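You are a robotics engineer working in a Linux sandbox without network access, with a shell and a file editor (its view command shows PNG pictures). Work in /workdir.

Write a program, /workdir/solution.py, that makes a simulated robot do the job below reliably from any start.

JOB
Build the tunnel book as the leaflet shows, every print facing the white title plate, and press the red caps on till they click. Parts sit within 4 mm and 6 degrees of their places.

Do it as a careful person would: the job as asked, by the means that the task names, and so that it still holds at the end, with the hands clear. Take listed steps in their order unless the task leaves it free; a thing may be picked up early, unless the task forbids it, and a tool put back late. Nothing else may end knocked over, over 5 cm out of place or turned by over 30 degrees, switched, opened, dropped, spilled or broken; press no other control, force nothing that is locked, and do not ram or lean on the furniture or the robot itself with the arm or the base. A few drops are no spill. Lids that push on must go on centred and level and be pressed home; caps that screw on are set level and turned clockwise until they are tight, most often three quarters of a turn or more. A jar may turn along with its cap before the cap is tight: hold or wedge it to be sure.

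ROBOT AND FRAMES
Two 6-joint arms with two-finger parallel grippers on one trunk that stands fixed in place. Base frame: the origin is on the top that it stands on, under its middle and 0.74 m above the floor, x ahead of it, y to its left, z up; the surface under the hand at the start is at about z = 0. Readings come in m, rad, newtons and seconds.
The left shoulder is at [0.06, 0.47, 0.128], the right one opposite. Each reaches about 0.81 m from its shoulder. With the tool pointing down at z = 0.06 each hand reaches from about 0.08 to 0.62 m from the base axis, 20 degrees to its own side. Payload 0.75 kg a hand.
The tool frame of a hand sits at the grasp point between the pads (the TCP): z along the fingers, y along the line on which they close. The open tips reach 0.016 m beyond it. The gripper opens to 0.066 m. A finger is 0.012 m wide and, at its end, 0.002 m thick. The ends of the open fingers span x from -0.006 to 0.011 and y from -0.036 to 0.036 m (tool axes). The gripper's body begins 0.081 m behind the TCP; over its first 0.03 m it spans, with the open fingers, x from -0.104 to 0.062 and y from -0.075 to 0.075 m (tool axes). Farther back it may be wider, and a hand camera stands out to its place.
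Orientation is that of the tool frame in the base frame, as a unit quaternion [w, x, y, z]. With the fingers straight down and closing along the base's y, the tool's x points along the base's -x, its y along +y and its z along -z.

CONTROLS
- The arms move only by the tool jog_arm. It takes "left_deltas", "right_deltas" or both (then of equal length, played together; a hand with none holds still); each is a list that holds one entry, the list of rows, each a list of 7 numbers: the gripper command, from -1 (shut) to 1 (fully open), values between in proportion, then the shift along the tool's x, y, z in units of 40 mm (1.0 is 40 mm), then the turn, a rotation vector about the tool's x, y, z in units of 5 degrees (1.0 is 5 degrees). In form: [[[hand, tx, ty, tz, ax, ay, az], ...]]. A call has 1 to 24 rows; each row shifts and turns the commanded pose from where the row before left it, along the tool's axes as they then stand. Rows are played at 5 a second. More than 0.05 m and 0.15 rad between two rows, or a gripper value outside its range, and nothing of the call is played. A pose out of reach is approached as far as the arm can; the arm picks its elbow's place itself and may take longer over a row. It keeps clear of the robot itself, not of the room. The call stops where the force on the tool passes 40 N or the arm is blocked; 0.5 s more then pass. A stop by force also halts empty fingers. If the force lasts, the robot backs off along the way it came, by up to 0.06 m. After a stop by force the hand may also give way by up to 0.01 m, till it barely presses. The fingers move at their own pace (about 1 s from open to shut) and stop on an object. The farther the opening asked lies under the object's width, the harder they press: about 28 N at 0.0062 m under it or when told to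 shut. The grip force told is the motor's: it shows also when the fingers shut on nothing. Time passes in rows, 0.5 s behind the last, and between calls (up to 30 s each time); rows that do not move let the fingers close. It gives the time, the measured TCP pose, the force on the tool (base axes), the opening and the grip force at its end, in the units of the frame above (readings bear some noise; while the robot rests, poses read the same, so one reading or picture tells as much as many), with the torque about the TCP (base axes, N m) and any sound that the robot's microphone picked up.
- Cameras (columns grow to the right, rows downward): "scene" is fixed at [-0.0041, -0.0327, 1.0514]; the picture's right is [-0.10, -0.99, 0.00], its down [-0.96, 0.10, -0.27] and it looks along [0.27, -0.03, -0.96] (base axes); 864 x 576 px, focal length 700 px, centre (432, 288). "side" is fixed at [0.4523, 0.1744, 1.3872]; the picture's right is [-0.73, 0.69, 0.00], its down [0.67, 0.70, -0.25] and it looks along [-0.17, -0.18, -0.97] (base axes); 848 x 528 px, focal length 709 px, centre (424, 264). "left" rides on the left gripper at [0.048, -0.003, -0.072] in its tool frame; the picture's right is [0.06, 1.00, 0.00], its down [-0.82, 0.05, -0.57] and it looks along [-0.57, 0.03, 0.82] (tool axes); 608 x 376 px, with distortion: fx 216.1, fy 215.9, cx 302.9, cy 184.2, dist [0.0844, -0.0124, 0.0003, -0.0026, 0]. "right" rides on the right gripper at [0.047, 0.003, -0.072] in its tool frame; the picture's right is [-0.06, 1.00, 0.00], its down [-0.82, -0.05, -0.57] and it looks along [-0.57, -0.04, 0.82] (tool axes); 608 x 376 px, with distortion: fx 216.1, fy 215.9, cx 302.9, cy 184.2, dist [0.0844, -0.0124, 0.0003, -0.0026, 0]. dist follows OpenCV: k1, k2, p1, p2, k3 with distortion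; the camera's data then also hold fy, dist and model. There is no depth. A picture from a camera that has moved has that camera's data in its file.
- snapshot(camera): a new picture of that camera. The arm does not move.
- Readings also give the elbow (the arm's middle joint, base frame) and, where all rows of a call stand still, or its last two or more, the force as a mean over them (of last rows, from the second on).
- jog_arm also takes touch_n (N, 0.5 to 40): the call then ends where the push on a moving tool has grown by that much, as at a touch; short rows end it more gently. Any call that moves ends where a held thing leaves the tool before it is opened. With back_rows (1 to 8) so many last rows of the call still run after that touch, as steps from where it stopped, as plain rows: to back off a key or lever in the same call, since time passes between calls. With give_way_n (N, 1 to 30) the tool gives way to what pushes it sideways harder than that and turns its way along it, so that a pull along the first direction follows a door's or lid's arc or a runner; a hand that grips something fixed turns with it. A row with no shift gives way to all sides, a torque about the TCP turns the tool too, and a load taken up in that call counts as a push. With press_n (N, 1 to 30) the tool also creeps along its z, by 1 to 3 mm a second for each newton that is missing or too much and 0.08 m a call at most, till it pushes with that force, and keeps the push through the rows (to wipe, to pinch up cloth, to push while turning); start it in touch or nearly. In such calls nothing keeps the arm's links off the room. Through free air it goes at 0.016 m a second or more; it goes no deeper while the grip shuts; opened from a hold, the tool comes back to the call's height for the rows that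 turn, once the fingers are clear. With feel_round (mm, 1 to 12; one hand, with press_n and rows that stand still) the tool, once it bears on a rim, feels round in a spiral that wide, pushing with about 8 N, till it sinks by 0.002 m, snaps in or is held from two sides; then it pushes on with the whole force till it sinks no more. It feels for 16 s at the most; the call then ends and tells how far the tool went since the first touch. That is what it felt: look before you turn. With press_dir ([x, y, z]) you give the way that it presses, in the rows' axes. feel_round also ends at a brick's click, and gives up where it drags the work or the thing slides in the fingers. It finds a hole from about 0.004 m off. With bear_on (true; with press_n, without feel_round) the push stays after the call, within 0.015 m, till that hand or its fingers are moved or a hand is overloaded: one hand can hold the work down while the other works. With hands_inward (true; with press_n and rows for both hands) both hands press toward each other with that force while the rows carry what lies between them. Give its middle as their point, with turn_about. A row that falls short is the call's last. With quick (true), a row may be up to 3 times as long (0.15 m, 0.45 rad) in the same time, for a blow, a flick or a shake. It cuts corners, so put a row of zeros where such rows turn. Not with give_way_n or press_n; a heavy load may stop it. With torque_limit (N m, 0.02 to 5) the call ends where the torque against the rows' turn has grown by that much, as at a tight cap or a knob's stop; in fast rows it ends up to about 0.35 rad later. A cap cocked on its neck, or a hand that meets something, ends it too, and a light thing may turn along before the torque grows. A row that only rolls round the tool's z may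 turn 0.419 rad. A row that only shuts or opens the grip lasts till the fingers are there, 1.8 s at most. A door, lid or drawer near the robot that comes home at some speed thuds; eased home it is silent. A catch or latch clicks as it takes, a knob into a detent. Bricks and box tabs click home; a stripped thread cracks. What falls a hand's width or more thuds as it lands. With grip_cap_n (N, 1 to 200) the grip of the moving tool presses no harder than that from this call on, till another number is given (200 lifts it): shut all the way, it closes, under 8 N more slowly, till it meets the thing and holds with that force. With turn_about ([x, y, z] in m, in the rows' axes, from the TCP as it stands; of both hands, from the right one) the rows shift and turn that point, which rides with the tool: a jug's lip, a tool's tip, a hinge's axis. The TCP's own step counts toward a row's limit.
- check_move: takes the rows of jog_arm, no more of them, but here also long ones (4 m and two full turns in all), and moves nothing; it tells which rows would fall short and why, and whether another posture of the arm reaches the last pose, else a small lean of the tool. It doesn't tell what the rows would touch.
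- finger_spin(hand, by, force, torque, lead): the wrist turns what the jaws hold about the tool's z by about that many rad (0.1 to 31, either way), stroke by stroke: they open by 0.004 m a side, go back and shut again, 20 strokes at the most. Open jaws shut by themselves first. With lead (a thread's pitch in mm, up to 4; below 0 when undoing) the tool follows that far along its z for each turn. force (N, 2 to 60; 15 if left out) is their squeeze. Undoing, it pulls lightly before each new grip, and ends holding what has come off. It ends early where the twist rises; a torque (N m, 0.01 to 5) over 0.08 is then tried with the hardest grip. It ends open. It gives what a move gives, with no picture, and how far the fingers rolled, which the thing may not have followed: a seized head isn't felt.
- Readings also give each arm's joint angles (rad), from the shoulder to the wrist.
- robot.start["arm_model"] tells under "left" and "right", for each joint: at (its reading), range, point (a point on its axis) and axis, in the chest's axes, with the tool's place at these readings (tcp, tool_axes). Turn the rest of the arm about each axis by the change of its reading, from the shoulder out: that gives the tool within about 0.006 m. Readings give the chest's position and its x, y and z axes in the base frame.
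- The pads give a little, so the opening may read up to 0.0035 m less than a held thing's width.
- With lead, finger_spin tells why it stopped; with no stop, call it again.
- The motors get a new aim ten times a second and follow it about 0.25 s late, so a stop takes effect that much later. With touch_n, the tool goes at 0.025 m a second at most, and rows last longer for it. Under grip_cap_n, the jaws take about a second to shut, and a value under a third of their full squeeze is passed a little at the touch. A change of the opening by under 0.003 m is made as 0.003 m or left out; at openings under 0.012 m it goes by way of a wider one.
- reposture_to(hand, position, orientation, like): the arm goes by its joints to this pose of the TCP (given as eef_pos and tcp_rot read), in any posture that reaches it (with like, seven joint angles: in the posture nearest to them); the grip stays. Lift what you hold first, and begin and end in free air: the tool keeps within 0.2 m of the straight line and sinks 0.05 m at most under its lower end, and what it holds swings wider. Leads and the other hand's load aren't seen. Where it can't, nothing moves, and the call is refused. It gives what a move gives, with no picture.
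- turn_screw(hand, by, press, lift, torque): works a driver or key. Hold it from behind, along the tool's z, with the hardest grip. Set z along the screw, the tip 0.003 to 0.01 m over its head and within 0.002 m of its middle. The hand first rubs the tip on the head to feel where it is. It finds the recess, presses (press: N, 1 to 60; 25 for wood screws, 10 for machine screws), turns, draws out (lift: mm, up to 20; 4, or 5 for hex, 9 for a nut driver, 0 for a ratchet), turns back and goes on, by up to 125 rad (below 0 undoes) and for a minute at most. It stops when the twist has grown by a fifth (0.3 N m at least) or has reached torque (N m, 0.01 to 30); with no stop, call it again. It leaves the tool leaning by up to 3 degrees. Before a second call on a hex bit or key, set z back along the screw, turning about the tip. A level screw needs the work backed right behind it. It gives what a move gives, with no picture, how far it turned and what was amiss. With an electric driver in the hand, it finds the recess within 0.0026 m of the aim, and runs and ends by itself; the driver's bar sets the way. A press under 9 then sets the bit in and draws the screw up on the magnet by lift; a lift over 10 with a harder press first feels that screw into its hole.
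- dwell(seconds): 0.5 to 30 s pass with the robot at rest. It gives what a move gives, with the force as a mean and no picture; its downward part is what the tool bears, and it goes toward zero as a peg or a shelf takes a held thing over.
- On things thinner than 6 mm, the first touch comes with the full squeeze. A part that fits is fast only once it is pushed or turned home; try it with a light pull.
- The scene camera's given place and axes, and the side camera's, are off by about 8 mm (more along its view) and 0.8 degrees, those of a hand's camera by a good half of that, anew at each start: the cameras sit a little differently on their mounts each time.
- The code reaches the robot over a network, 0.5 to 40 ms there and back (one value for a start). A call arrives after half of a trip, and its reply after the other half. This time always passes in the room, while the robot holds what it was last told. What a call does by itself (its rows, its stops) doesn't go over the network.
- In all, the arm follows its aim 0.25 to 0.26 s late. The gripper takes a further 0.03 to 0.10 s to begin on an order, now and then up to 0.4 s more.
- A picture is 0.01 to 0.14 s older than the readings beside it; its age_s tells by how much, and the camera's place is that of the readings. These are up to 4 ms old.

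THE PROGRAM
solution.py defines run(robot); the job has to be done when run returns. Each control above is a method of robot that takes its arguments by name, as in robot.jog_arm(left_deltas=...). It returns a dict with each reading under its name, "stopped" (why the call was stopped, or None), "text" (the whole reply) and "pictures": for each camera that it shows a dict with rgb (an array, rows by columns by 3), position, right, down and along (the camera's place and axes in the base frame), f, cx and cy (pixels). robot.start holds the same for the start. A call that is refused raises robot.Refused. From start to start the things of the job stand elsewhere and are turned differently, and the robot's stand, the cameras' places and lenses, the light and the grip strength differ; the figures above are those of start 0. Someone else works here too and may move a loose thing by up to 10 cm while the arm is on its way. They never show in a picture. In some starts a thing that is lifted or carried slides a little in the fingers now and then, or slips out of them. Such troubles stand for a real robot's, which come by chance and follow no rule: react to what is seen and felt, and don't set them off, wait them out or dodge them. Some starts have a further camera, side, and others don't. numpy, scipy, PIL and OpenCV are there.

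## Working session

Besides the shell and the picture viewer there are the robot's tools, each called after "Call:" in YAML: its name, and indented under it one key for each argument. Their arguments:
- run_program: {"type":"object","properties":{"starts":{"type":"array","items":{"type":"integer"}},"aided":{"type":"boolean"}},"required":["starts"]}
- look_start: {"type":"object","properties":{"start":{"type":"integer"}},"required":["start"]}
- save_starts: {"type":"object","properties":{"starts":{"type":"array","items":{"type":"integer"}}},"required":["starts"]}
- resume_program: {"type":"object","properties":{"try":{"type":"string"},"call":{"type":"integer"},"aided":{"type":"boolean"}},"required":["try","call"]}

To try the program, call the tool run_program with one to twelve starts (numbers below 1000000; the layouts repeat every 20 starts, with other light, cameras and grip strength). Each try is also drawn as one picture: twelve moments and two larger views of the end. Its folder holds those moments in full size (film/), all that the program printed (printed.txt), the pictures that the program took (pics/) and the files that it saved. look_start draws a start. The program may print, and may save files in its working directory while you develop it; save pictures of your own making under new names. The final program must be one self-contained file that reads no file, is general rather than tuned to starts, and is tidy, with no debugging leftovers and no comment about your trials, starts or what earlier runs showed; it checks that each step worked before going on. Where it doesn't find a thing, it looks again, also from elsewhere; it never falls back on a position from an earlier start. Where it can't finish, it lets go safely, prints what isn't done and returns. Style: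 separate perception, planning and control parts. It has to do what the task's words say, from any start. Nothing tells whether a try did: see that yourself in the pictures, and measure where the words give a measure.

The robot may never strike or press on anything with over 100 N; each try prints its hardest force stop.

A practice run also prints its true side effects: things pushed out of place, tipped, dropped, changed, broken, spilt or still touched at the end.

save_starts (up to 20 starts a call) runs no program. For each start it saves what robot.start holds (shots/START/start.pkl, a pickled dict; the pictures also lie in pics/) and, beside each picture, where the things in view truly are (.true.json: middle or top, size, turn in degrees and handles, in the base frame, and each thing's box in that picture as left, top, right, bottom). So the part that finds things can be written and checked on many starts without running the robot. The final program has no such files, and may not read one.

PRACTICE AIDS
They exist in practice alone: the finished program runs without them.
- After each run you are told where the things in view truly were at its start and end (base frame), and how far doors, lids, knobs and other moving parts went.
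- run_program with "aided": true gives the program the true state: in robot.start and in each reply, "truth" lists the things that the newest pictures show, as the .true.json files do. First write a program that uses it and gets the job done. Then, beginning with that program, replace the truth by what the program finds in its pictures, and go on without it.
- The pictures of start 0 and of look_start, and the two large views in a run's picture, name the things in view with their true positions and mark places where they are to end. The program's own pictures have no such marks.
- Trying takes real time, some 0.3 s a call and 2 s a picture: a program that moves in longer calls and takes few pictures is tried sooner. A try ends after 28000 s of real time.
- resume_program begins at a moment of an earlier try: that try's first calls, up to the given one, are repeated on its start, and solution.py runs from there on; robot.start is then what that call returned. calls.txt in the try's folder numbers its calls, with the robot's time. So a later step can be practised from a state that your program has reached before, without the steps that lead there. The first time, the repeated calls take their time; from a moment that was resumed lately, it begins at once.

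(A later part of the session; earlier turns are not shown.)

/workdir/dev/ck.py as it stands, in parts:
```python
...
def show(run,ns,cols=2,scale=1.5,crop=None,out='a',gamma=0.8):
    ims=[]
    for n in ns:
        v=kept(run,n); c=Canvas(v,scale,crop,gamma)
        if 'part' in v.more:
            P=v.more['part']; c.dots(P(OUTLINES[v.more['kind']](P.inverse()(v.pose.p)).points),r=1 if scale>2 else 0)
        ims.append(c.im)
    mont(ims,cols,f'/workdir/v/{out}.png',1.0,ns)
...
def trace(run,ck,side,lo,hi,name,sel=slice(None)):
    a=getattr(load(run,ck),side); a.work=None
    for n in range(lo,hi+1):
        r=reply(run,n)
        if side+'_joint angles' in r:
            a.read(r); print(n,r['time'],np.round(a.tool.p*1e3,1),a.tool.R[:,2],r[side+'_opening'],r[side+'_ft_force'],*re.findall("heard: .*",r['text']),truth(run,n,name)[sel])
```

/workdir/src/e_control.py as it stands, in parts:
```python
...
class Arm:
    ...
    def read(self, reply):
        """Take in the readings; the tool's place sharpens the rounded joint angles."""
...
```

Call:
run_program:
  starts: [20,21,24,26,28,30,32,34,35,36,38,39]
  aided: true

```text
start 20: the program ran to its end; ended at 937 s after 640 calls; force stops 0; side effects: none; picture: runs/039_start20/film.png
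truly, at the start (base frame, m): black scene card middle [0.325, 0.2, 0.071], turned -90.0 degrees; green scene card middle [0.445, 0.2, 0.071], turned -90.0 degrees; teal scene card middle [0.245, 0.2, 0.071], turned -90.0 degrees; blue scene card middle [0.365, 0.2, 0.071], turned -90.0 degrees; purple scene card middle [0.285, 0.2, 0.071], turned -90.0 degrees; orange scene card middle [0.405, 0.2, 0.071], turned -90.0 degrees; pillar middle [0.255, -0.18, 0.08], turned 90.0 degrees; pillar middle [0.315, -0.18, 0.08], turned 90.0 degrees; pillar middle [0.375, -0.18, 0.08], turned 90.0 degrees; pillar middle [0.435, -0.18, 0.08], turned 90.0 degrees; top rail middle [0.335, -0.302, 0.023], turned -90.0 degrees; top rail middle [0.383, -0.419, 0.019], turned -74.0 degrees; red end cap middle [0.185, -0.273, 0.009], turned 177.0 degrees; red end cap middle [0.159, -0.186, 0.009], turned 9.0 degrees; red end cap middle [0.506, -0.245, 0.027], turned 35.0 degrees; red end cap middle [0.472, -0.088, 0.027], turned 53.0 degrees
truly, at the end (base frame, m): black scene card middle [0.281, -0.031, 0.077], turned -90.0 degrees; green scene card middle [0.303, -0.03, 0.077], turned -90.0 degrees; teal scene card middle [0.323, -0.031, 0.077], turned -90.0 degrees; blue scene card middle [0.345, -0.031, 0.077], turned -90.0 degrees; purple scene card middle [0.369, -0.029, 0.077], turned -90.0 degrees; orange scene card middle [0.389, -0.031, 0.077], turned -90.0 degrees; pillar middle [0.262, -0.098, 0.086], turned 58.0 degrees; pillar middle [0.406, 0.038, 0.086], turned 79.0 degrees; pillar middle [0.262, 0.038, 0.086], turned 15.0 degrees; pillar middle [0.406, -0.098, 0.086], turned -180.0 degrees; top rail middle [0.335, -0.098, 0.135], turned -90.0 degrees; top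 rail middle [0.334, 0.039, 0.135], turned -90.0 degrees; red end cap middle [0.262, -0.098, 0.148], turned -144.0 degrees; red end cap middle [0.262, 0.039, 0.148], turned -111.0 degrees; red end cap middle [0.407, -0.098, 0.148], turned 35.0 degrees; red end cap middle [0.406, 0.038, 0.148], turned -170.0 degrees

start 21: the program ran to its end; ended at 933 s after 674 calls; force stops 0; side effects: none; picture: runs/039_start21/film.png
truly, at the start (base frame, m): black scene card middle [0.325, 0.25, 0.071], turned -90.0 degrees; green scene card middle [0.445, 0.25, 0.071], turned -90.0 degrees; teal scene card middle [0.245, 0.25, 0.071], turned -90.0 degrees; blue scene card middle [0.365, 0.25, 0.071], turned -90.0 degrees; purple scene card middle [0.285, 0.25, 0.071], turned -90.0 degrees; orange scene card middle [0.405, 0.25, 0.071], turned -90.0 degrees; pillar middle [0.255, -0.13, 0.08], turned 90.0 degrees; pillar middle [0.315, -0.13, 0.08], turned 90.0 degrees; pillar middle [0.375, -0.13, 0.08], turned 90.0 degrees; pillar middle [0.435, -0.13, 0.08], turned 90.0 degrees; top rail middle [0.345, -0.253, 0.023], turned -105.0 degrees; top rail middle [0.418, -0.335, 0.023], turned 98.0 degrees; red end cap middle [0.166, -0.232, 0.009], turned 78.0 degrees; red end cap middle [0.315, -0.192, 0.027], turned 90.0 degrees; red end cap middle [0.479, -0.182, 0.027], turned -34.0 degrees; red end cap middle [0.479, -0.038, 0.027], turned -51.0 degrees
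truly, at the end (base frame, m): black scene card middle [0.282, 0.021, 0.077], turned -90.0 degrees; green scene card middle [0.301, 0.021, 0.077], turned -90.0 degrees; teal scene card middle [0.326, 0.021, 0.077], turned -90.0 degrees; blue scene card middle [0.345, 0.021, 0.077], turned -90.0 degrees; purple scene card middle [0.368, 0.021, 0.077], turned -90.0 degrees; orange scene card middle [0.39, 0.02, 0.077], turned -90.0 degrees; pillar middle [0.263, -0.047, 0.086], turned 44.0 degrees; pillar middle [0.406, 0.089, 0.086], turned -1.0 degrees; pillar middle [0.262, 0.089, 0.086], turned 14.0 degrees; pillar middle [0.407, -0.047, 0.086], turned 164.0 degrees; top rail middle [0.335, -0.048, 0.135], turned -90.0 degrees; top rail middle [0.335, 0.088, 0.135], turned -90.0 degrees; red end cap middle [0.262, 0.089, 0.148], turned -43.0 degrees; red end cap middle [0.263, -0.047, 0.148], turned 108.0 degrees; red end cap middle [0.407, -0.047, 0.148], turned 67.0 degrees; red end cap middle [0.407, 0.089, 0.148], turned -168.0 degrees

start 24: the program ran to its end; ended at 1111 s after 755 calls; force stops 0; side effects: none; picture: runs/039_start24/film.png
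truly, at the start (base frame, m): black scene card middle [0.275, 0.25, 0.071], turned -90.0 degrees; green scene card middle [0.395, 0.25, 0.071], turned -90.0 degrees; teal scene card middle [0.195, 0.25, 0.071], turned -90.0 degrees; blue scene card middle [0.315, 0.25, 0.071], turned -90.0 degrees; purple scene card middle [0.235, 0.25, 0.071], turned -90.0 degrees; orange scene card middle [0.355, 0.25, 0.071], turned -90.0 degrees; pillar middle [0.205, -0.13, 0.08], turned 90.0 degrees; pillar middle [0.265, -0.13, 0.08], turned 90.0 degrees; pillar middle [0.325, -0.13, 0.08], turned 90.0 degrees; pillar middle [0.385, -0.13, 0.08], turned 90.0 degrees; top rail middle [0.285, -0.252, 0.023], turned -90.0 degrees; top rail middle [0.376, -0.359, 0.023], turned 41.0 degrees; red end cap middle [0.168, -0.22, 0.027], turned -122.0 degrees; red end cap middle [0.109, -0.206, 0.009], turned 86.0 degrees; red end cap middle [0.405, 0.063, 0.027], turned 143.0 degrees; red end cap middle [0.453, 0.021, 0.027], turned -5.0 degrees
truly, at the end (base frame, m): black scene card middle [0.23, 0.02, 0.077], turned -90.0 degrees; green scene card middle [0.254, 0.02, 0.077], turned -90.0 degrees; teal scene card middle [0.276, 0.021, 0.077], turned -90.0 degrees; blue scene card middle [0.296, 0.02, 0.077], turned -90.0 degrees; purple scene card middle [0.318, 0.02, 0.077], turned -90.0 degrees; orange scene card middle [0.34, 0.02, 0.077], turned -90.0 degrees; pillar middle [0.213, -0.047, 0.086], turned 89.0 degrees; pillar middle [0.357, 0.088, 0.086], turned 17.0 degrees; pillar middle [0.213, 0.089, 0.086], turned 13.0 degrees; pillar middle [0.357, -0.048, 0.086], turned 137.0 degrees; top rail middle [0.285, -0.047, 0.135], turned -90.0 degrees; top rail middle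 [0.285, 0.089, 0.135], turned -90.0 degrees; red end cap middle [0.213, -0.047, 0.148], turned -121.0 degrees; red end cap middle [0.357, -0.048, 0.148], turned -15.0 degrees; red end cap middle [0.357, 0.088, 0.148], turned 1.0 degrees; red end cap middle [0.213, 0.089, 0.148], turned -148.0 degrees

start 26: the program ran to its end; ended at 939 s after 660 calls; force stops 0; side effects: none; picture: runs/039_start26/film.png
truly, at the start (base frame, m): black scene card middle [0.325, 0.25, 0.071], turned -90.0 degrees; green scene card middle [0.445, 0.25, 0.071], turned -90.0 degrees; teal scene card middle [0.245, 0.25, 0.071], turned -90.0 degrees; blue scene card middle [0.365, 0.25, 0.071], turned -90.0 degrees; purple scene card middle [0.285, 0.25, 0.071], turned -90.0 degrees; orange scene card middle [0.405, 0.25, 0.071], turned -90.0 degrees; pillar middle [0.255, -0.13, 0.08], turned 90.0 degrees; pillar middle [0.315, -0.13, 0.08], turned 90.0 degrees; pillar middle [0.375, -0.13, 0.08], turned 90.0 degrees; pillar middle [0.435, -0.13, 0.08], turned 90.0 degrees; top rail middle [0.335, -0.252, 0.023], turned -90.0 degrees; top rail middle [0.364, -0.348, 0.023], turned -50.0 degrees; red end cap middle [0.171, -0.14, 0.009], turned -174.0 degrees; red end cap middle [0.223, -0.238, 0.027], turned 179.0 degrees; red end cap middle [0.465, 0.017, 0.027], turned -135.0 degrees; red end cap middle [0.511, -0.181, 0.027], turned -147.0 degrees
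truly, at the end (base frame, m): black scene card middle [0.278, 0.02, 0.077], turned -90.0 degrees; green scene card middle [0.304, 0.02, 0.077], turned -90.0 degrees; teal scene card middle [0.326, 0.021, 0.077], turned -90.0 degrees; blue scene card middle [0.344, 0.02, 0.077], turned -90.0 degrees; purple scene card middle [0.368, 0.021, 0.077], turned -90.0 degrees; orange scene card middle [0.391, 0.02, 0.077], turned -90.0 degrees; pillar middle [0.263, -0.048, 0.086], turned 105.0 degrees; pillar middle [0.406, 0.088, 0.086], turned 18.0 degrees; pillar middle [0.262, 0.088, 0.086], turned 12.0 degrees; pillar middle [0.407, -0.047, 0.086], turned 167.0 degrees; top rail middle [0.335, -0.048, 0.135], turned -90.0 degrees; top rail middle [0.335, 0.088, 0.135], turned 90.0 degrees; red end cap middle [0.406, 0.088, 0.148], turned 88.0 degrees; red end cap middle [0.264, -0.048, 0.148], turned 170.0 degrees; red end cap middle [0.262, 0.088, 0.148], turned -34.0 degrees; red end cap middle [0.407, -0.047, 0.148], turned -107.0 degrees

start 28: the program ran to its end; ended at 1019 s after 678 calls; force stops 0; side effects: none; picture: runs/039_start28/film.png
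truly, at the start (base frame, m): black scene card middle [0.325, 0.25, 0.071], turned -90.0 degrees; green scene card middle [0.445, 0.25, 0.071], turned -90.0 degrees; teal scene card middle [0.245, 0.25, 0.071], turned -90.0 degrees; blue scene card middle [0.365, 0.25, 0.071], turned -90.0 degrees; purple scene card middle [0.285, 0.25, 0.071], turned -90.0 degrees; orange scene card middle [0.405, 0.25, 0.071], turned -90.0 degrees; pillar middle [0.255, -0.13, 0.08], turned 90.0 degrees; pillar middle [0.315, -0.13, 0.08], turned 90.0 degrees; pillar middle [0.375, -0.13, 0.08], turned 90.0 degrees; pillar middle [0.435, -0.13, 0.08], turned 90.0 degrees; top rail middle [0.335, -0.252, 0.023], turned -90.0 degrees; top rail middle [0.335, -0.318, 0.023], turned -90.0 degrees; red end cap middle [0.32, -0.209, 0.027], turned 25.0 degrees; red end cap middle [0.177, -0.208, 0.009], turned -52.0 degrees; red end cap middle [0.515, -0.133, 0.027], turned -14.0 degrees; red end cap middle [0.496, -0.034, 0.027], turned 74.0 degrees
truly, at the end (base frame, m): black scene card middle [0.28, 0.02, 0.077], turned -90.0 degrees; green scene card middle [0.302, 0.02, 0.077], turned -90.0 degrees; teal scene card middle [0.326, 0.02, 0.077], turned -90.0 degrees; blue scene card middle [0.348, 0.02, 0.077], turned -90.0 degrees; purple scene card middle [0.367, 0.021, 0.077], turned -90.0 degrees; orange scene card middle [0.39, 0.019, 0.077], turned -90.0 degrees; pillar middle [0.262, -0.047, 0.086], turned 134.0 degrees; pillar middle [0.407, 0.088, 0.086], turned 77.0 degrees; pillar middle [0.263, 0.089, 0.086], turned -177.0 degrees; pillar middle [0.407, -0.048, 0.086], turned 142.0 degrees; top rail middle [0.334, 0.089, 0.135], turned -90.0 degrees; top rail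 middle [0.335, -0.048, 0.135], turned 90.0 degrees; red end cap middle [0.262, -0.047, 0.148], turned 47.0 degrees; red end cap middle [0.263, 0.089, 0.148], turned 68.0 degrees; red end cap middle [0.407, -0.048, 0.148], turned 25.0 degrees; red end cap middle [0.407, 0.088, 0.148], turned -166.0 degrees

start 30: the program ran to its end; ended at 990 s after 715 calls; force stops 0; side effects: none; picture: runs/039_start30/film.png
truly, at the start (base frame, m): black scene card middle [0.275, 0.2, 0.071], turned -90.0 degrees; green scene card middle [0.395, 0.2, 0.071], turned -90.0 degrees; teal scene card middle [0.195, 0.2, 0.071], turned -90.0 degrees; blue scene card middle [0.315, 0.2, 0.071], turned -90.0 degrees; purple scene card middle [0.235, 0.2, 0.071], turned -90.0 degrees; orange scene card middle [0.355, 0.2, 0.071], turned -90.0 degrees; pillar middle [0.205, -0.18, 0.08], turned 90.0 degrees; pillar middle [0.265, -0.18, 0.08], turned 90.0 degrees; pillar middle [0.325, -0.18, 0.08], turned 90.0 degrees; pillar middle [0.385, -0.18, 0.08], turned 90.0 degrees; top rail middle [0.356, -0.301, 0.023], turned 105.0 degrees; top rail middle [0.285, -0.368, 0.023], turned -90.0 degrees; red end cap middle [0.177, -0.289, 0.027], turned 149.0 degrees; red end cap middle [0.117, -0.235, 0.009], turned -83.0 degrees; red end cap middle [0.431, -0.064, 0.027], turned -45.0 degrees; red end cap middle [0.442, -0.014, 0.027], turned -79.0 degrees
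truly, at the end (base frame, m): black scene card middle [0.23, -0.03, 0.077], turned -90.0 degrees; green scene card middle [0.254, -0.028, 0.077], turned -90.0 degrees; teal scene card middle [0.276, -0.029, 0.077], turned -90.0 degrees; blue scene card middle [0.296, -0.03, 0.077], turned -90.0 degrees; purple scene card middle [0.318, -0.03, 0.077], turned -90.0 degrees; orange scene card middle [0.34, -0.03, 0.077], turned -90.0 degrees; pillar middle [0.213, -0.097, 0.086], turned 91.0 degrees; pillar middle [0.357, 0.039, 0.086], turned 133.0 degrees; pillar middle [0.213, 0.039, 0.086], turned -1.0 degrees; pillar middle [0.357, -0.097, 0.086], turned -179.0 degrees; top rail middle [0.285, 0.04, 0.135], turned -90.0 degrees; top rail middle [0.285, -0.097, 0.135], turned -90.0 degrees; red end cap middle [0.213, -0.097, 0.148], turned 149.0 degrees; red end cap middle [0.357, -0.097, 0.148], turned -106.0 degrees; red end cap middle [0.213, 0.039, 0.148], turned -67.0 degrees; red end cap middle [0.357, 0.039, 0.148], turned -23.0 degrees

start 32: the program ran to its end; ended at 957 s after 677 calls; force stops 0; side effects: none; picture: runs/039_start32/film.png
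truly, at the start (base frame, m): black scene card middle [0.325, 0.25, 0.071], turned -90.0 degrees; green scene card middle [0.445, 0.25, 0.071], turned -90.0 degrees; teal scene card middle [0.245, 0.25, 0.071], turned -90.0 degrees; blue scene card middle [0.365, 0.25, 0.071], turned -90.0 degrees; purple scene card middle [0.285, 0.25, 0.071], turned -90.0 degrees; orange scene card middle [0.405, 0.25, 0.071], turned -90.0 degrees; pillar middle [0.255, -0.13, 0.08], turned 90.0 degrees; pillar middle [0.315, -0.13, 0.08], turned 90.0 degrees; pillar middle [0.375, -0.13, 0.08], turned 90.0 degrees; pillar middle [0.435, -0.13, 0.08], turned 90.0 degrees; top rail middle [0.335, -0.252, 0.023], turned -90.0 degrees; top rail middle [0.403, -0.364, 0.021], turned 102.0 degrees; red end cap middle [0.357, -0.212, 0.027], turned -100.0 degrees; red end cap middle [0.156, -0.204, 0.009], turned 63.0 degrees; red end cap middle [0.47, -0.123, 0.027], turned 15.0 degrees; red end cap middle [0.505, -0.192, 0.027], turned -175.0 degrees
truly, at the end (base frame, m): black scene card middle [0.279, 0.02, 0.077], turned -90.0 degrees; green scene card middle [0.304, 0.02, 0.077], turned -90.0 degrees; teal scene card middle [0.323, 0.02, 0.077], turned -90.0 degrees; blue scene card middle [0.348, 0.021, 0.077], turned -90.0 degrees; purple scene card middle [0.367, 0.02, 0.077], turned -90.0 degrees; orange scene card middle [0.39, 0.02, 0.077], turned -90.0 degrees; pillar middle [0.262, -0.048, 0.086], turned 101.0 degrees; pillar middle [0.406, 0.088, 0.086], turned 10.0 degrees; pillar middle [0.262, 0.088, 0.086], turned 13.0 degrees; pillar middle [0.407, -0.047, 0.086], turned 164.0 degrees; top rail middle [0.335, -0.048, 0.135], turned 91.0 degrees; top rail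 middle [0.335, 0.088, 0.135], turned -90.0 degrees; red end cap middle [0.262, -0.048, 0.148], turned -81.0 degrees; red end cap middle [0.406, 0.088, 0.148], turned -144.0 degrees; red end cap middle [0.262, 0.088, 0.148], turned 159.0 degrees; red end cap middle [0.407, -0.048, 0.148], turned 26.0 degrees

start 34: the program ran to its end; ended at 1536 s after 718 calls; force stops 0; side effects: none; picture: runs/039_start34/film.png
truly, at the start (base frame, m): black scene card middle [0.275, 0.25, 0.071], turned -90.0 degrees; green scene card middle [0.395, 0.25, 0.071], turned -90.0 degrees; teal scene card middle [0.195, 0.25, 0.071], turned -90.0 degrees; blue scene card middle [0.315, 0.25, 0.071], turned -90.0 degrees; purple scene card middle [0.235, 0.25, 0.071], turned -90.0 degrees; orange scene card middle [0.355, 0.25, 0.071], turned -90.0 degrees; pillar middle [0.205, -0.13, 0.08], turned 90.0 degrees; pillar middle [0.265, -0.13, 0.08], turned 90.0 degrees; pillar middle [0.325, -0.13, 0.08], turned 90.0 degrees; pillar middle [0.385, -0.13, 0.08], turned 90.0 degrees; top rail middle [0.387, -0.226, 0.023], turned -93.0 degrees; top rail middle [0.288, -0.37, 0.02], turned -43.0 degrees; red end cap middle [0.223, -0.222, 0.027], turned -98.0 degrees; red end cap middle [0.103, -0.151, 0.009], turned 180.0 degrees; red end cap middle [0.468, -0.108, 0.027], turned 111.0 degrees; red end cap middle [0.415, -0.087, 0.027], turned 159.0 degrees
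truly, at the end (base frame, m): black scene card middle [0.23, 0.02, 0.077], turned -90.0 degrees; green scene card middle [0.252, 0.02, 0.077], turned -90.0 degrees; teal scene card middle [0.274, 0.02, 0.077], turned -90.0 degrees; blue scene card middle [0.295, 0.02, 0.077], turned -90.0 degrees; purple scene card middle [0.317, 0.021, 0.077], turned -90.0 degrees; orange scene card middle [0.342, 0.021, 0.077], turned -90.0 degrees; pillar middle [0.205, -0.13, 0.08], turned 90.0 degrees; pillar middle [0.356, 0.089, 0.086], turned 104.0 degrees; pillar middle [0.329, -0.125, 0.08], turned 52.0 degrees; pillar middle [0.385, -0.13, 0.08], turned 90.0 degrees; top rail middle [0.387, -0.226, 0.023], turned -93.0 degrees; top rail middle [0.101, 0.088, 0.005], turned 0.0 degrees; red end cap middle [0.223, -0.222, 0.027], turned -98.0 degrees; red end cap middle [0.103, -0.151, 0.009], turned 180.0 degrees; red end cap middle [0.061, -0.172, 0.009], turned 51.0 degrees; red end cap middle [0.061, -0.133, 0.009], turned -102.0 degrees
Stopped: a pillar wasn't found. Not done: pillar 2, pillar 3, pillar 4, rail 1, rail 2, cap 1, cap 2, cap 3, cap 4, clearing the hands

start 35: the program ran to its end; ended at 1007 s after 726 calls; force stops 0; side effects: none; picture: runs/039_start35/film.png
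truly, at the start (base frame, m): black scene card middle [0.325, 0.15, 0.071], turned -90.0 degrees; green scene card middle [0.445, 0.15, 0.071], turned -90.0 degrees; teal scene card middle [0.245, 0.15, 0.071], turned -90.0 degrees; blue scene card middle [0.365, 0.15, 0.071], turned -90.0 degrees; purple scene card middle [0.285, 0.15, 0.071], turned -90.0 degrees; orange scene card middle [0.405, 0.15, 0.071], turned -90.0 degrees; pillar middle [0.255, -0.23, 0.08], turned 90.0 degrees; pillar middle [0.315, -0.23, 0.08], turned 90.0 degrees; pillar middle [0.375, -0.23, 0.08], turned 90.0 degrees; pillar middle [0.435, -0.23, 0.08], turned 90.0 degrees; top rail middle [0.335, -0.352, 0.023], turned -90.0 degrees; top rail middle [0.335, -0.418, 0.023], turned -90.0 degrees; red end cap middle [0.245, -0.304, 0.027], turned 100.0 degrees; red end cap middle [0.174, -0.26, 0.009], turned -34.0 degrees; red end cap middle [0.509, -0.219, 0.027], turned 149.0 degrees; red end cap middle [0.477, -0.297, 0.027], turned 169.0 degrees
truly, at the end (base frame, m): black scene card middle [0.282, -0.08, 0.077], turned -90.0 degrees; green scene card middle [0.303, -0.079, 0.077], turned -90.0 degrees; teal scene card middle [0.323, -0.08, 0.077], turned -90.0 degrees; blue scene card middle [0.348, -0.08, 0.077], turned -90.0 degrees; purple scene card middle [0.369, -0.079, 0.077], turned -90.0 degrees; orange scene card middle [0.392, -0.08, 0.077], turned -90.0 degrees; pillar middle [0.262, -0.147, 0.086], turned 134.0 degrees; pillar middle [0.406, -0.011, 0.086], turned 16.0 degrees; pillar middle [0.262, -0.011, 0.086], turned 15.0 degrees; pillar middle [0.407, -0.148, 0.086], turned -179.0 degrees; top rail middle [0.335, -0.012, 0.135], turned -90.0 degrees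; top rail middle [0.335, -0.148, 0.135], turned -90.0 degrees; red end cap middle [0.262, -0.147, 0.148], turned 122.0 degrees; red end cap middle [0.407, -0.148, 0.148], turned -74.0 degrees; red end cap middle [0.406, -0.011, 0.148], turned -153.0 degrees; red end cap middle [0.262, -0.011, 0.148], turned -110.0 degrees

start 36: the program ran to its end; ended at 514 s after 348 calls; force stops 0; side effects: none; picture: runs/039_start36/film.png
truly, at the start (base frame, m): black scene card middle [0.275, 0.25, 0.071], turned -90.0 degrees; green scene card middle [0.395, 0.25, 0.071], turned -90.0 degrees; teal scene card middle [0.195, 0.25, 0.071], turned -90.0 degrees; blue scene card middle [0.315, 0.25, 0.071], turned -90.0 degrees; purple scene card middle [0.235, 0.25, 0.071], turned -90.0 degrees; orange scene card middle [0.355, 0.25, 0.071], turned -90.0 degrees; pillar middle [0.205, -0.13, 0.08], turned 90.0 degrees; pillar middle [0.265, -0.13, 0.08], turned 90.0 degrees; pillar middle [0.325, -0.13, 0.08], turned 90.0 degrees; pillar middle [0.385, -0.13, 0.08], turned 90.0 degrees; top rail middle [0.285, -0.252, 0.023], turned -90.0 degrees; top rail middle [0.285, -0.318, 0.023], turned -90.0 degrees; red end cap middle [0.185, -0.21, 0.027], turned 14.0 degrees; red end cap middle [0.145, -0.217, 0.009], turned -143.0 degrees; red end cap middle [0.325, -0.192, 0.027], turned 90.0 degrees; red end cap middle [0.413, 0.012, 0.027], turned -82.0 degrees
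truly, at the end (base frame, m): black scene card middle [0.163, 0.005, 0.025], turned -90.0 degrees; green scene card middle [0.255, 0.02, 0.077], turned -90.0 degrees; teal scene card middle [0.274, 0.02, 0.077], turned -90.0 degrees; blue scene card middle [0.296, 0.019, 0.077], turned -90.0 degrees; purple scene card middle [0.321, 0.02, 0.077], turned -90.0 degrees; orange scene card middle [0.341, 0.02, 0.077], turned -90.0 degrees; pillar middle [0.205, -0.13, 0.08], turned 90.0 degrees; pillar middle [0.265, -0.13, 0.08], turned 90.0 degrees; pillar middle [0.325, -0.13, 0.08], turned 90.0 degrees; pillar middle [0.385, -0.13, 0.08], turned 90.0 degrees; top rail middle [0.1, 0.088, 0.005], turned 0.0 degrees; top rail middle [0.285, -0.318, 0.023], turned -90.0 degrees; red end cap middle [0.185, -0.21, 0.027], turned 14.0 degrees; red end cap middle [0.061, -0.133, 0.009], turned -83.0 degrees; red end cap middle [0.325, -0.192, 0.027], turned 90.0 degrees; red end cap middle [0.099, -0.132, 0.009], turned -105.0 degrees
Stopped: a card wasn't gripped. Not done: the black card, pillar 1, pillar 2, pillar 3, pillar 4, rail 1, rail 2, cap 1, cap 2, cap 3, cap 4, clearing the hands

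start 38: the program ran to its end; ended at 982 s after 698 calls; force stops 0; side effects: none; picture: runs/039_start38/film.png
truly, at the start (base frame, m): black scene card middle [0.325, 0.25, 0.071], turned -90.0 degrees; green scene card middle [0.445, 0.25, 0.071], turned -90.0 degrees; teal scene card middle [0.245, 0.25, 0.071], turned -90.0 degrees; blue scene card middle [0.365, 0.25, 0.071], turned -90.0 degrees; purple scene card middle [0.285, 0.25, 0.071], turned -90.0 degrees; orange scene card middle [0.405, 0.25, 0.071], turned -90.0 degrees; pillar middle [0.255, -0.13, 0.08], turned 90.0 degrees; pillar middle [0.315, -0.13, 0.08], turned 90.0 degrees; pillar middle [0.375, -0.13, 0.08], turned 90.0 degrees; pillar middle [0.435, -0.13, 0.08], turned 90.0 degrees; top rail middle [0.335, -0.252, 0.023], turned -90.0 degrees; top rail middle [0.4, -0.347, 0.023], turned -54.0 degrees; red end cap middle [0.19, -0.155, 0.009], turned -148.0 degrees; red end cap middle [0.15, -0.206, 0.009], turned -92.0 degrees; red end cap middle [0.485, -0.164, 0.027], turned 75.0 degrees; red end cap middle [0.496, -0.094, 0.027], turned -87.0 degrees
truly, at the end (base frame, m): black scene card middle [0.279, 0.02, 0.077], turned -90.0 degrees; green scene card middle [0.301, 0.021, 0.077], turned -90.0 degrees; teal scene card middle [0.324, 0.021, 0.077], turned -90.0 degrees; blue scene card middle [0.346, 0.019, 0.077], turned -90.0 degrees; purple scene card middle [0.368, 0.02, 0.077], turned -90.0 degrees; orange scene card middle [0.389, 0.02, 0.077], turned -90.0 degrees; pillar middle [0.263, -0.048, 0.086], turned 87.0 degrees; pillar middle [0.406, 0.088, 0.086], turned 108.0 degrees; pillar middle [0.262, 0.088, 0.086], turned 34.0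 degrees; pillar middle [0.406, -0.048, 0.086], turned 146.0 degrees; top rail middle [0.335, -0.049, 0.135], turned 90.0 degrees; top rail middle [0.333, 0.089, 0.135], turned 90.0 degrees; red end cap middle [0.263, -0.048, 0.148], turned -88.0 degrees; red end cap middle [0.406, 0.088, 0.148], turned 28.0 degrees; red end cap middle [0.406, -0.048, 0.148], turned 175.0 degrees; red end cap middle [0.262, 0.088, 0.148], turned -128.0 degrees

start 39: the program ran to its end; ended at 991 s after 673 calls; force stops 0; side effects: none; picture: runs/039_start39/film.png
truly, at the start (base frame, m): black scene card middle [0.325, 0.2, 0.071], turned -90.0 degrees; green scene card middle [0.445, 0.2, 0.071], turned -90.0 degrees; teal scene card middle [0.245, 0.2, 0.071], turned -90.0 degrees; blue scene card middle [0.365, 0.2, 0.071], turned -90.0 degrees; purple scene card middle [0.285, 0.2, 0.071], turned -90.0 degrees; orange scene card middle [0.405, 0.2, 0.071], turned -90.0 degrees; pillar middle [0.255, -0.18, 0.08], turned 90.0 degrees; pillar middle [0.315, -0.18, 0.08], turned 90.0 degrees; pillar middle [0.375, -0.18, 0.08], turned 90.0 degrees; pillar middle [0.435, -0.18, 0.08], turned 90.0 degrees; top rail middle [0.358, -0.305, 0.023], turned -81.0 degrees; top rail middle [0.417, -0.408, 0.023], turned -91.0 degrees; red end cap middle [0.174, -0.283, 0.009], turned 175.0 degrees; red end cap middle [0.173, -0.199, 0.009], turned 42.0 degrees; red end cap middle [0.518, -0.081, 0.027], turned 142.0 degrees; red end cap middle [0.492, -0.014, 0.027], turned -168.0 degrees
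truly, at the end (base frame, m): black scene card middle [0.279, -0.031, 0.077], turned -90.0 degrees; green scene card middle [0.301, -0.031, 0.077], turned -90.0 degrees; teal scene card middle [0.323, -0.031, 0.077], turned -90.0 degrees; blue scene card middle [0.345, -0.031, 0.077], turned -90.0 degrees; purple scene card middle [0.367, -0.031, 0.077], turned -90.0 degrees; orange scene card middle [0.389, -0.031, 0.077], turned -90.0 degrees; pillar middle [0.262, -0.099, 0.086], turned 58.0 degrees; pillar middle [0.406, 0.037, 0.086], turned 43.0 degrees; pillar middle [0.262, 0.037, 0.086], turned 15.0 degrees; pillar middle [0.406, -0.098, 0.086], turned -179.0 degrees; top rail middle [0.335, -0.099, 0.135], turned -90.0 degrees; top rail middle [0.335, 0.038, 0.135], turned -90.0 degrees; red end cap middle [0.406, -0.098, 0.148], turned 156.0 degrees; red end cap middle [0.406, 0.037, 0.148], turned 121.0 degrees; red end cap middle [0.262, 0.037, 0.148], turned 65.0 degrees; red end cap middle [0.262, -0.099, 0.148], turned 11.0 degrees
```

```bash
cd /workdir; cp -r src src_039; grep -E "TROUBLE|LOST|Error|refused|pull" runs/039_*/dbg.txt | sed 's/runs.039_start//; s/.dbg.txt//' | cut -c1-90 | awk '!s[$1 $4 $5 $6 $7]++' | head -40; echo; sed -n '/STEP 14 pillar 2 0/,$p' runs/039_start34/dbg.txt | head -24 | cut -c1-130; echo; sed -n '/STEP 12 the black card 0/,$p' runs/039_start36/dbg.txt | head -30 | cut -c1-130
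```

```text
21:[69 129s] TROUBLE a rail isn't where it was
24:[279 443s] TROUBLE a card didn't find its slot
24:[524 803s] TROUBLE a cap didn't go over its pin
24:[577 882s] TROUBLE a cap isn't where it was
24:[658 997s] TROUBLE a pin wasn't seen
26:[572 833s] TROUBLE the fingers met something at a cap
30:[252 376s] TROUBLE a card didn't find its slot
30:[387 569s] TROUBLE a pillar didn't enter its hole
34:[372 579s] TROUBLE a pillar didn't enter its hole
34:[392 603s] TROUBLE a pillar didn't enter its hole
34:[392 603s] TROUBLE the right arm has no way there
34:[470 796s] TROUBLE a pillar wasn't found
34:[531 977s] TROUBLE a pillar wasn't found
34:[590 1159s] TROUBLE a pillar wasn't found
34:[657 1355s] TROUBLE a pillar wasn't found
34:[716 1528s] TROUBLE a pillar wasn't found
35:[212 327s] TROUBLE a card didn't find its slot
35:[539 772s] TROUBLE a cap didn't go over its pin
36:[302 455s] TROUBLE a card wasn't gripped
36:[309 462s] TROUBLE a card wasn't gripped
36:[315 469s] TROUBLE a card wasn't gripped
36:[321 476s] TROUBLE a card wasn't gripped
36:[327 482s] TROUBLE a card wasn't gripped
36:[333 489s] TROUBLE a card wasn't gripped
36:[339 496s] TROUBLE a card wasn't gripped
36:[345 502s] TROUBLE a card wasn't gripped

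[343 527s] STEP 14 pillar 2 0
[343 527s] allot pillar [77.4]
[345 534s]   go right [  39.1 -153.3  160.9] 25
[348 541s]   before pillar 81 96 [ 0.3  0.3  0.4  4.2 -3.9  0.1]
[349 542s]     settled 0 [ 0.1 -1.   0.2]
[351 545s]     settled 1 [ 0.6 -0.2  0.3]
[352 546s]   gripped 12.80
[354 548s]   go right [-74.8  76.  110.7] 62
[358 563s]   in hand 68 82 [  0.   -0.1   1.1 -11.   10.   -7.2] at [-74.1  74.9  66.6]
[359 564s]     settled 0 [-0.7 -0.3 -1.9]
[361 566s]     down [-72.5  74.9  42.9]
[362 567s]     down [-72.4  75.   42.9]
[363 568s]     down [-72.4  75.1  42.8]
[364 568s]   in hand 57 83 [  0.9  -0.1  -0.8  -0.7 -25.1  -1.2] at [-71.5  75.   42. ]
[367 572s]   hole 19 20 [-1.  1.  0.]
[368 573s]     settled 0 [ 0.8 -0.5 -1. ]
[370 576s]   dragged [1.  0.2 0. ] [ 2.5 -1.5 -3.4]
[371 577s]   upright [ 5.6 -0.2 -1.7]
[372 579s] TROUBLE a pillar didn't enter its hole
[372 579s] CHECKPOINT t372 372
[372 579s] STEP 14 pillar 2 1
[372 579s]   go right [-75.2  75.7 109.5] 13
[374 582s]   in hand 78 100 [ -6.7   0.1  -0.4   3.1 208.3   5.8] at [-78.8  76.6  65.9]
[375 585s]     settled 0 [-0.7  0.1  1.1]

[260 405s] STEP 12 the black card 0
[261 406s]   go left [-10. 230. 159.] 11
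[263 410s]     settled 0 [ 0.8  0.4 -0.8]
[264 411s]     settled 0 [-0.3  0.5 -0.1]
[265 412s]   gripped 2.10
[267 414s]   go left [-51.5  13.2 170. ] 22
[270 420s]   base [0. 0. 0. 0. 0. 0.] [-0.4  0.  -0.4 -0.2  0.8 -0.9]
[270 420s]   in hand 66 72 [-0.1 -0.6  0.1 -0.5 -4.1 -3.8] at [-54.7  -3.8  71.7]
[273 422s]     settled 2 [ 0.2 -0.1  0.1  0.3 -0.1  0.3]
[275 425s]     tap [-50.7  50.3  40.9]
[276 426s]     tap [-50.9  48.7  40.9]
[277 428s]     tap [-51.5  48.3  40.8]
[278 429s]     tap [-52.   48.5  40.8]
[279 431s]     tap [-53.6  47.5  40.6]
[280 432s]     tap [-53.9  47.4  40.5]
[281 434s]     tap [-55.2  46.9  39.5]
[282 435s]     tap [-55.8  47.8  38.6]
[282 435s]   peck [-0.8 -7.8 -3.4 -1.8 -5.6 11.9]
[283 437s]   deeper [-1.3 -7.6 -9.4 -1.6 -5.4  5.5]
[284 438s]   dragged [-2.9  2.2 -9.2 -2.9  4.5  5.7]
[285 441s]   level [ 1.3 -2.5 -5.5  1.9 -1.3 -3.6]
[287 441s]   base [0. 0. 0. 0. 0. 0.] [-0.6 -0.1 -0.4  0.   0.8 -1.1]
[287 441s]   in hand 66 77 [-2.1  0.3  0.1  1.6 20.6 -2.4] at [-55.4  -1.6  37.5]
[287 441s]   seen [-0.6 -2.2 -5.3 -0.3 -1.  -3.6]
[290 444s]     settled 2 [0.4 0.1 0.4]
[290 444s]   down [  0.1  -0.7 -15.2   0.3   0.5 -15. ]
[293 446s]   confirm black 11 49 [  0.4  -0.6   0.  -57.  -45.6   2.9] False
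[294 447s]   go left [-55.3   0.7 164.2] 3
[298 451s]     settled 2 [-0.2  0.1 -1.3]
[299 452s]     settled 0 [-0.2  0.1  0.4]
```

```bash
cd /workdir && cat > dev/t_x.py <<'E'
exec(open('/workdir/dev/ck.py').read())
trace('039_start36','12','left',282,302,'black')
show('039_start36',[270,287,293],3,1.0)
E
python3 dev/t_x.py
```

```text
282 435.3 [-54.6   8.  145.5] [-0.02 -0.7  -0.71] 0.0021 [-3.5, 3.2, 0.6] [([-55, 3, 98], 7, -91.0)]
283 436.6 [-56.2   8.  139.4] [ 0.   -0.7  -0.71] 0.0021 [1.9, -1.8, 5.5] [([-56, 3, 92], 7, -90.0)]
284 438.5 [-57.7  17.8 139.5] [ 0.   -0.7  -0.71] 0.0021 [7.6, -12.4, -0.3] [([-57, 9, 92], 10, -90.0)]
285 440.7 [-54.2   0.6 137.7] [ 0.01 -0.61 -0.79] 0.0021 [-4.3, 13.2, 3.9] [([-55, 0, 90], 1, -90.0)]
288 442.1 [-52.3  -1.8 138.4] [ 0.04 -0.62 -0.78] 0.0021 [3.6, 2.3, 16.8] [([-54, -1, 91], 2, -90.0)]
289 442.9 [-53.   -1.4 138. ] [ 0.03 -0.62 -0.78] 0.0021 [-0.3, 2.3, 14.4] [([-54, -1, 91], 2, -90.0)]
290 443.6 [-54.2   0.8 127.1] [ 0.02 -0.6  -0.8 ] 0.0021 [0.7, -1.1, 2.4] [([-55, 1, 80], 1, -90.0)]
291 444.5 [-55.8   3.2 119.7] [ 0.01 -0.59 -0.81] 0.0132 [-0.8, 3.0, 2.4] [([-53, 1, 77], 3, -90.0)]
292 446.0 [-54.    1.4 162.1] [ 0.02 -0.59 -0.81] 0.0132 [0.4, -0.4, -8.6] [([-47, -7, 118], 7, -90.0)]
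294 447.0 [-54.1   0.6 163.8] [ 0.02 -0.59 -0.8 ] 0.0202 [0.5, -1.9, -6.2] [([-45, -8, 120], 7, -91.0)]
295 448.4 [-58.    1.  160.8] [ 0.01 -0.59 -0.8 ] 0.0202 [7.4, -11.0, 1.3] [([-48, -5, 117], 4, -91.0)]
296 449.1 [-55.8   1.1 144.8] [ 0.02 -0.59 -0.8 ] 0.0202 [0.0, -0.2, 7.0] [([-46, -4, 101], 2, -90.0)]
297 449.8 [-55.2   0.1 146.7] [ 0.01 -0.6  -0.8 ] 0.0202 [-0.1, -1.4, -7.2] [([-45, -9, 103], 7, -90.0)]
298 450.6 [-55.2   0.8 146.9] [ 0.02 -0.6  -0.8 ] 0.0202 [7.3, -12.9, 0.6] [([-45, -9, 103], 7, -90.0)]
299 451.9 [-54.7   0.8 124.7] [ 0.02 -0.6  -0.8 ] 0.0202 [-0.2, -1.6, 6.9] [([-45, -13, 95], 0, -91.0)]
300 452.8 [-53.5   1.1 123.5] [ 0.02 -0.6  -0.8 ] 0.0 [1.1, -0.7, 6.0] [([-49, -12, 94], 6, -89.0)]
301 453.9 [-55.5   0.4 123.2] [ 0.02 -0.6  -0.8 ] 0.0195 [1.2, -3.1, 8.4] [([-55, -13, 94], 13, -89.0)]
302 455.0 [-55.    1.4 165. ] [ 0.02 -0.6  -0.8 ] 0.0199 [-0.4, -1.2, -8.3] [([-109, -14, 37], 128, -89.0)]
```

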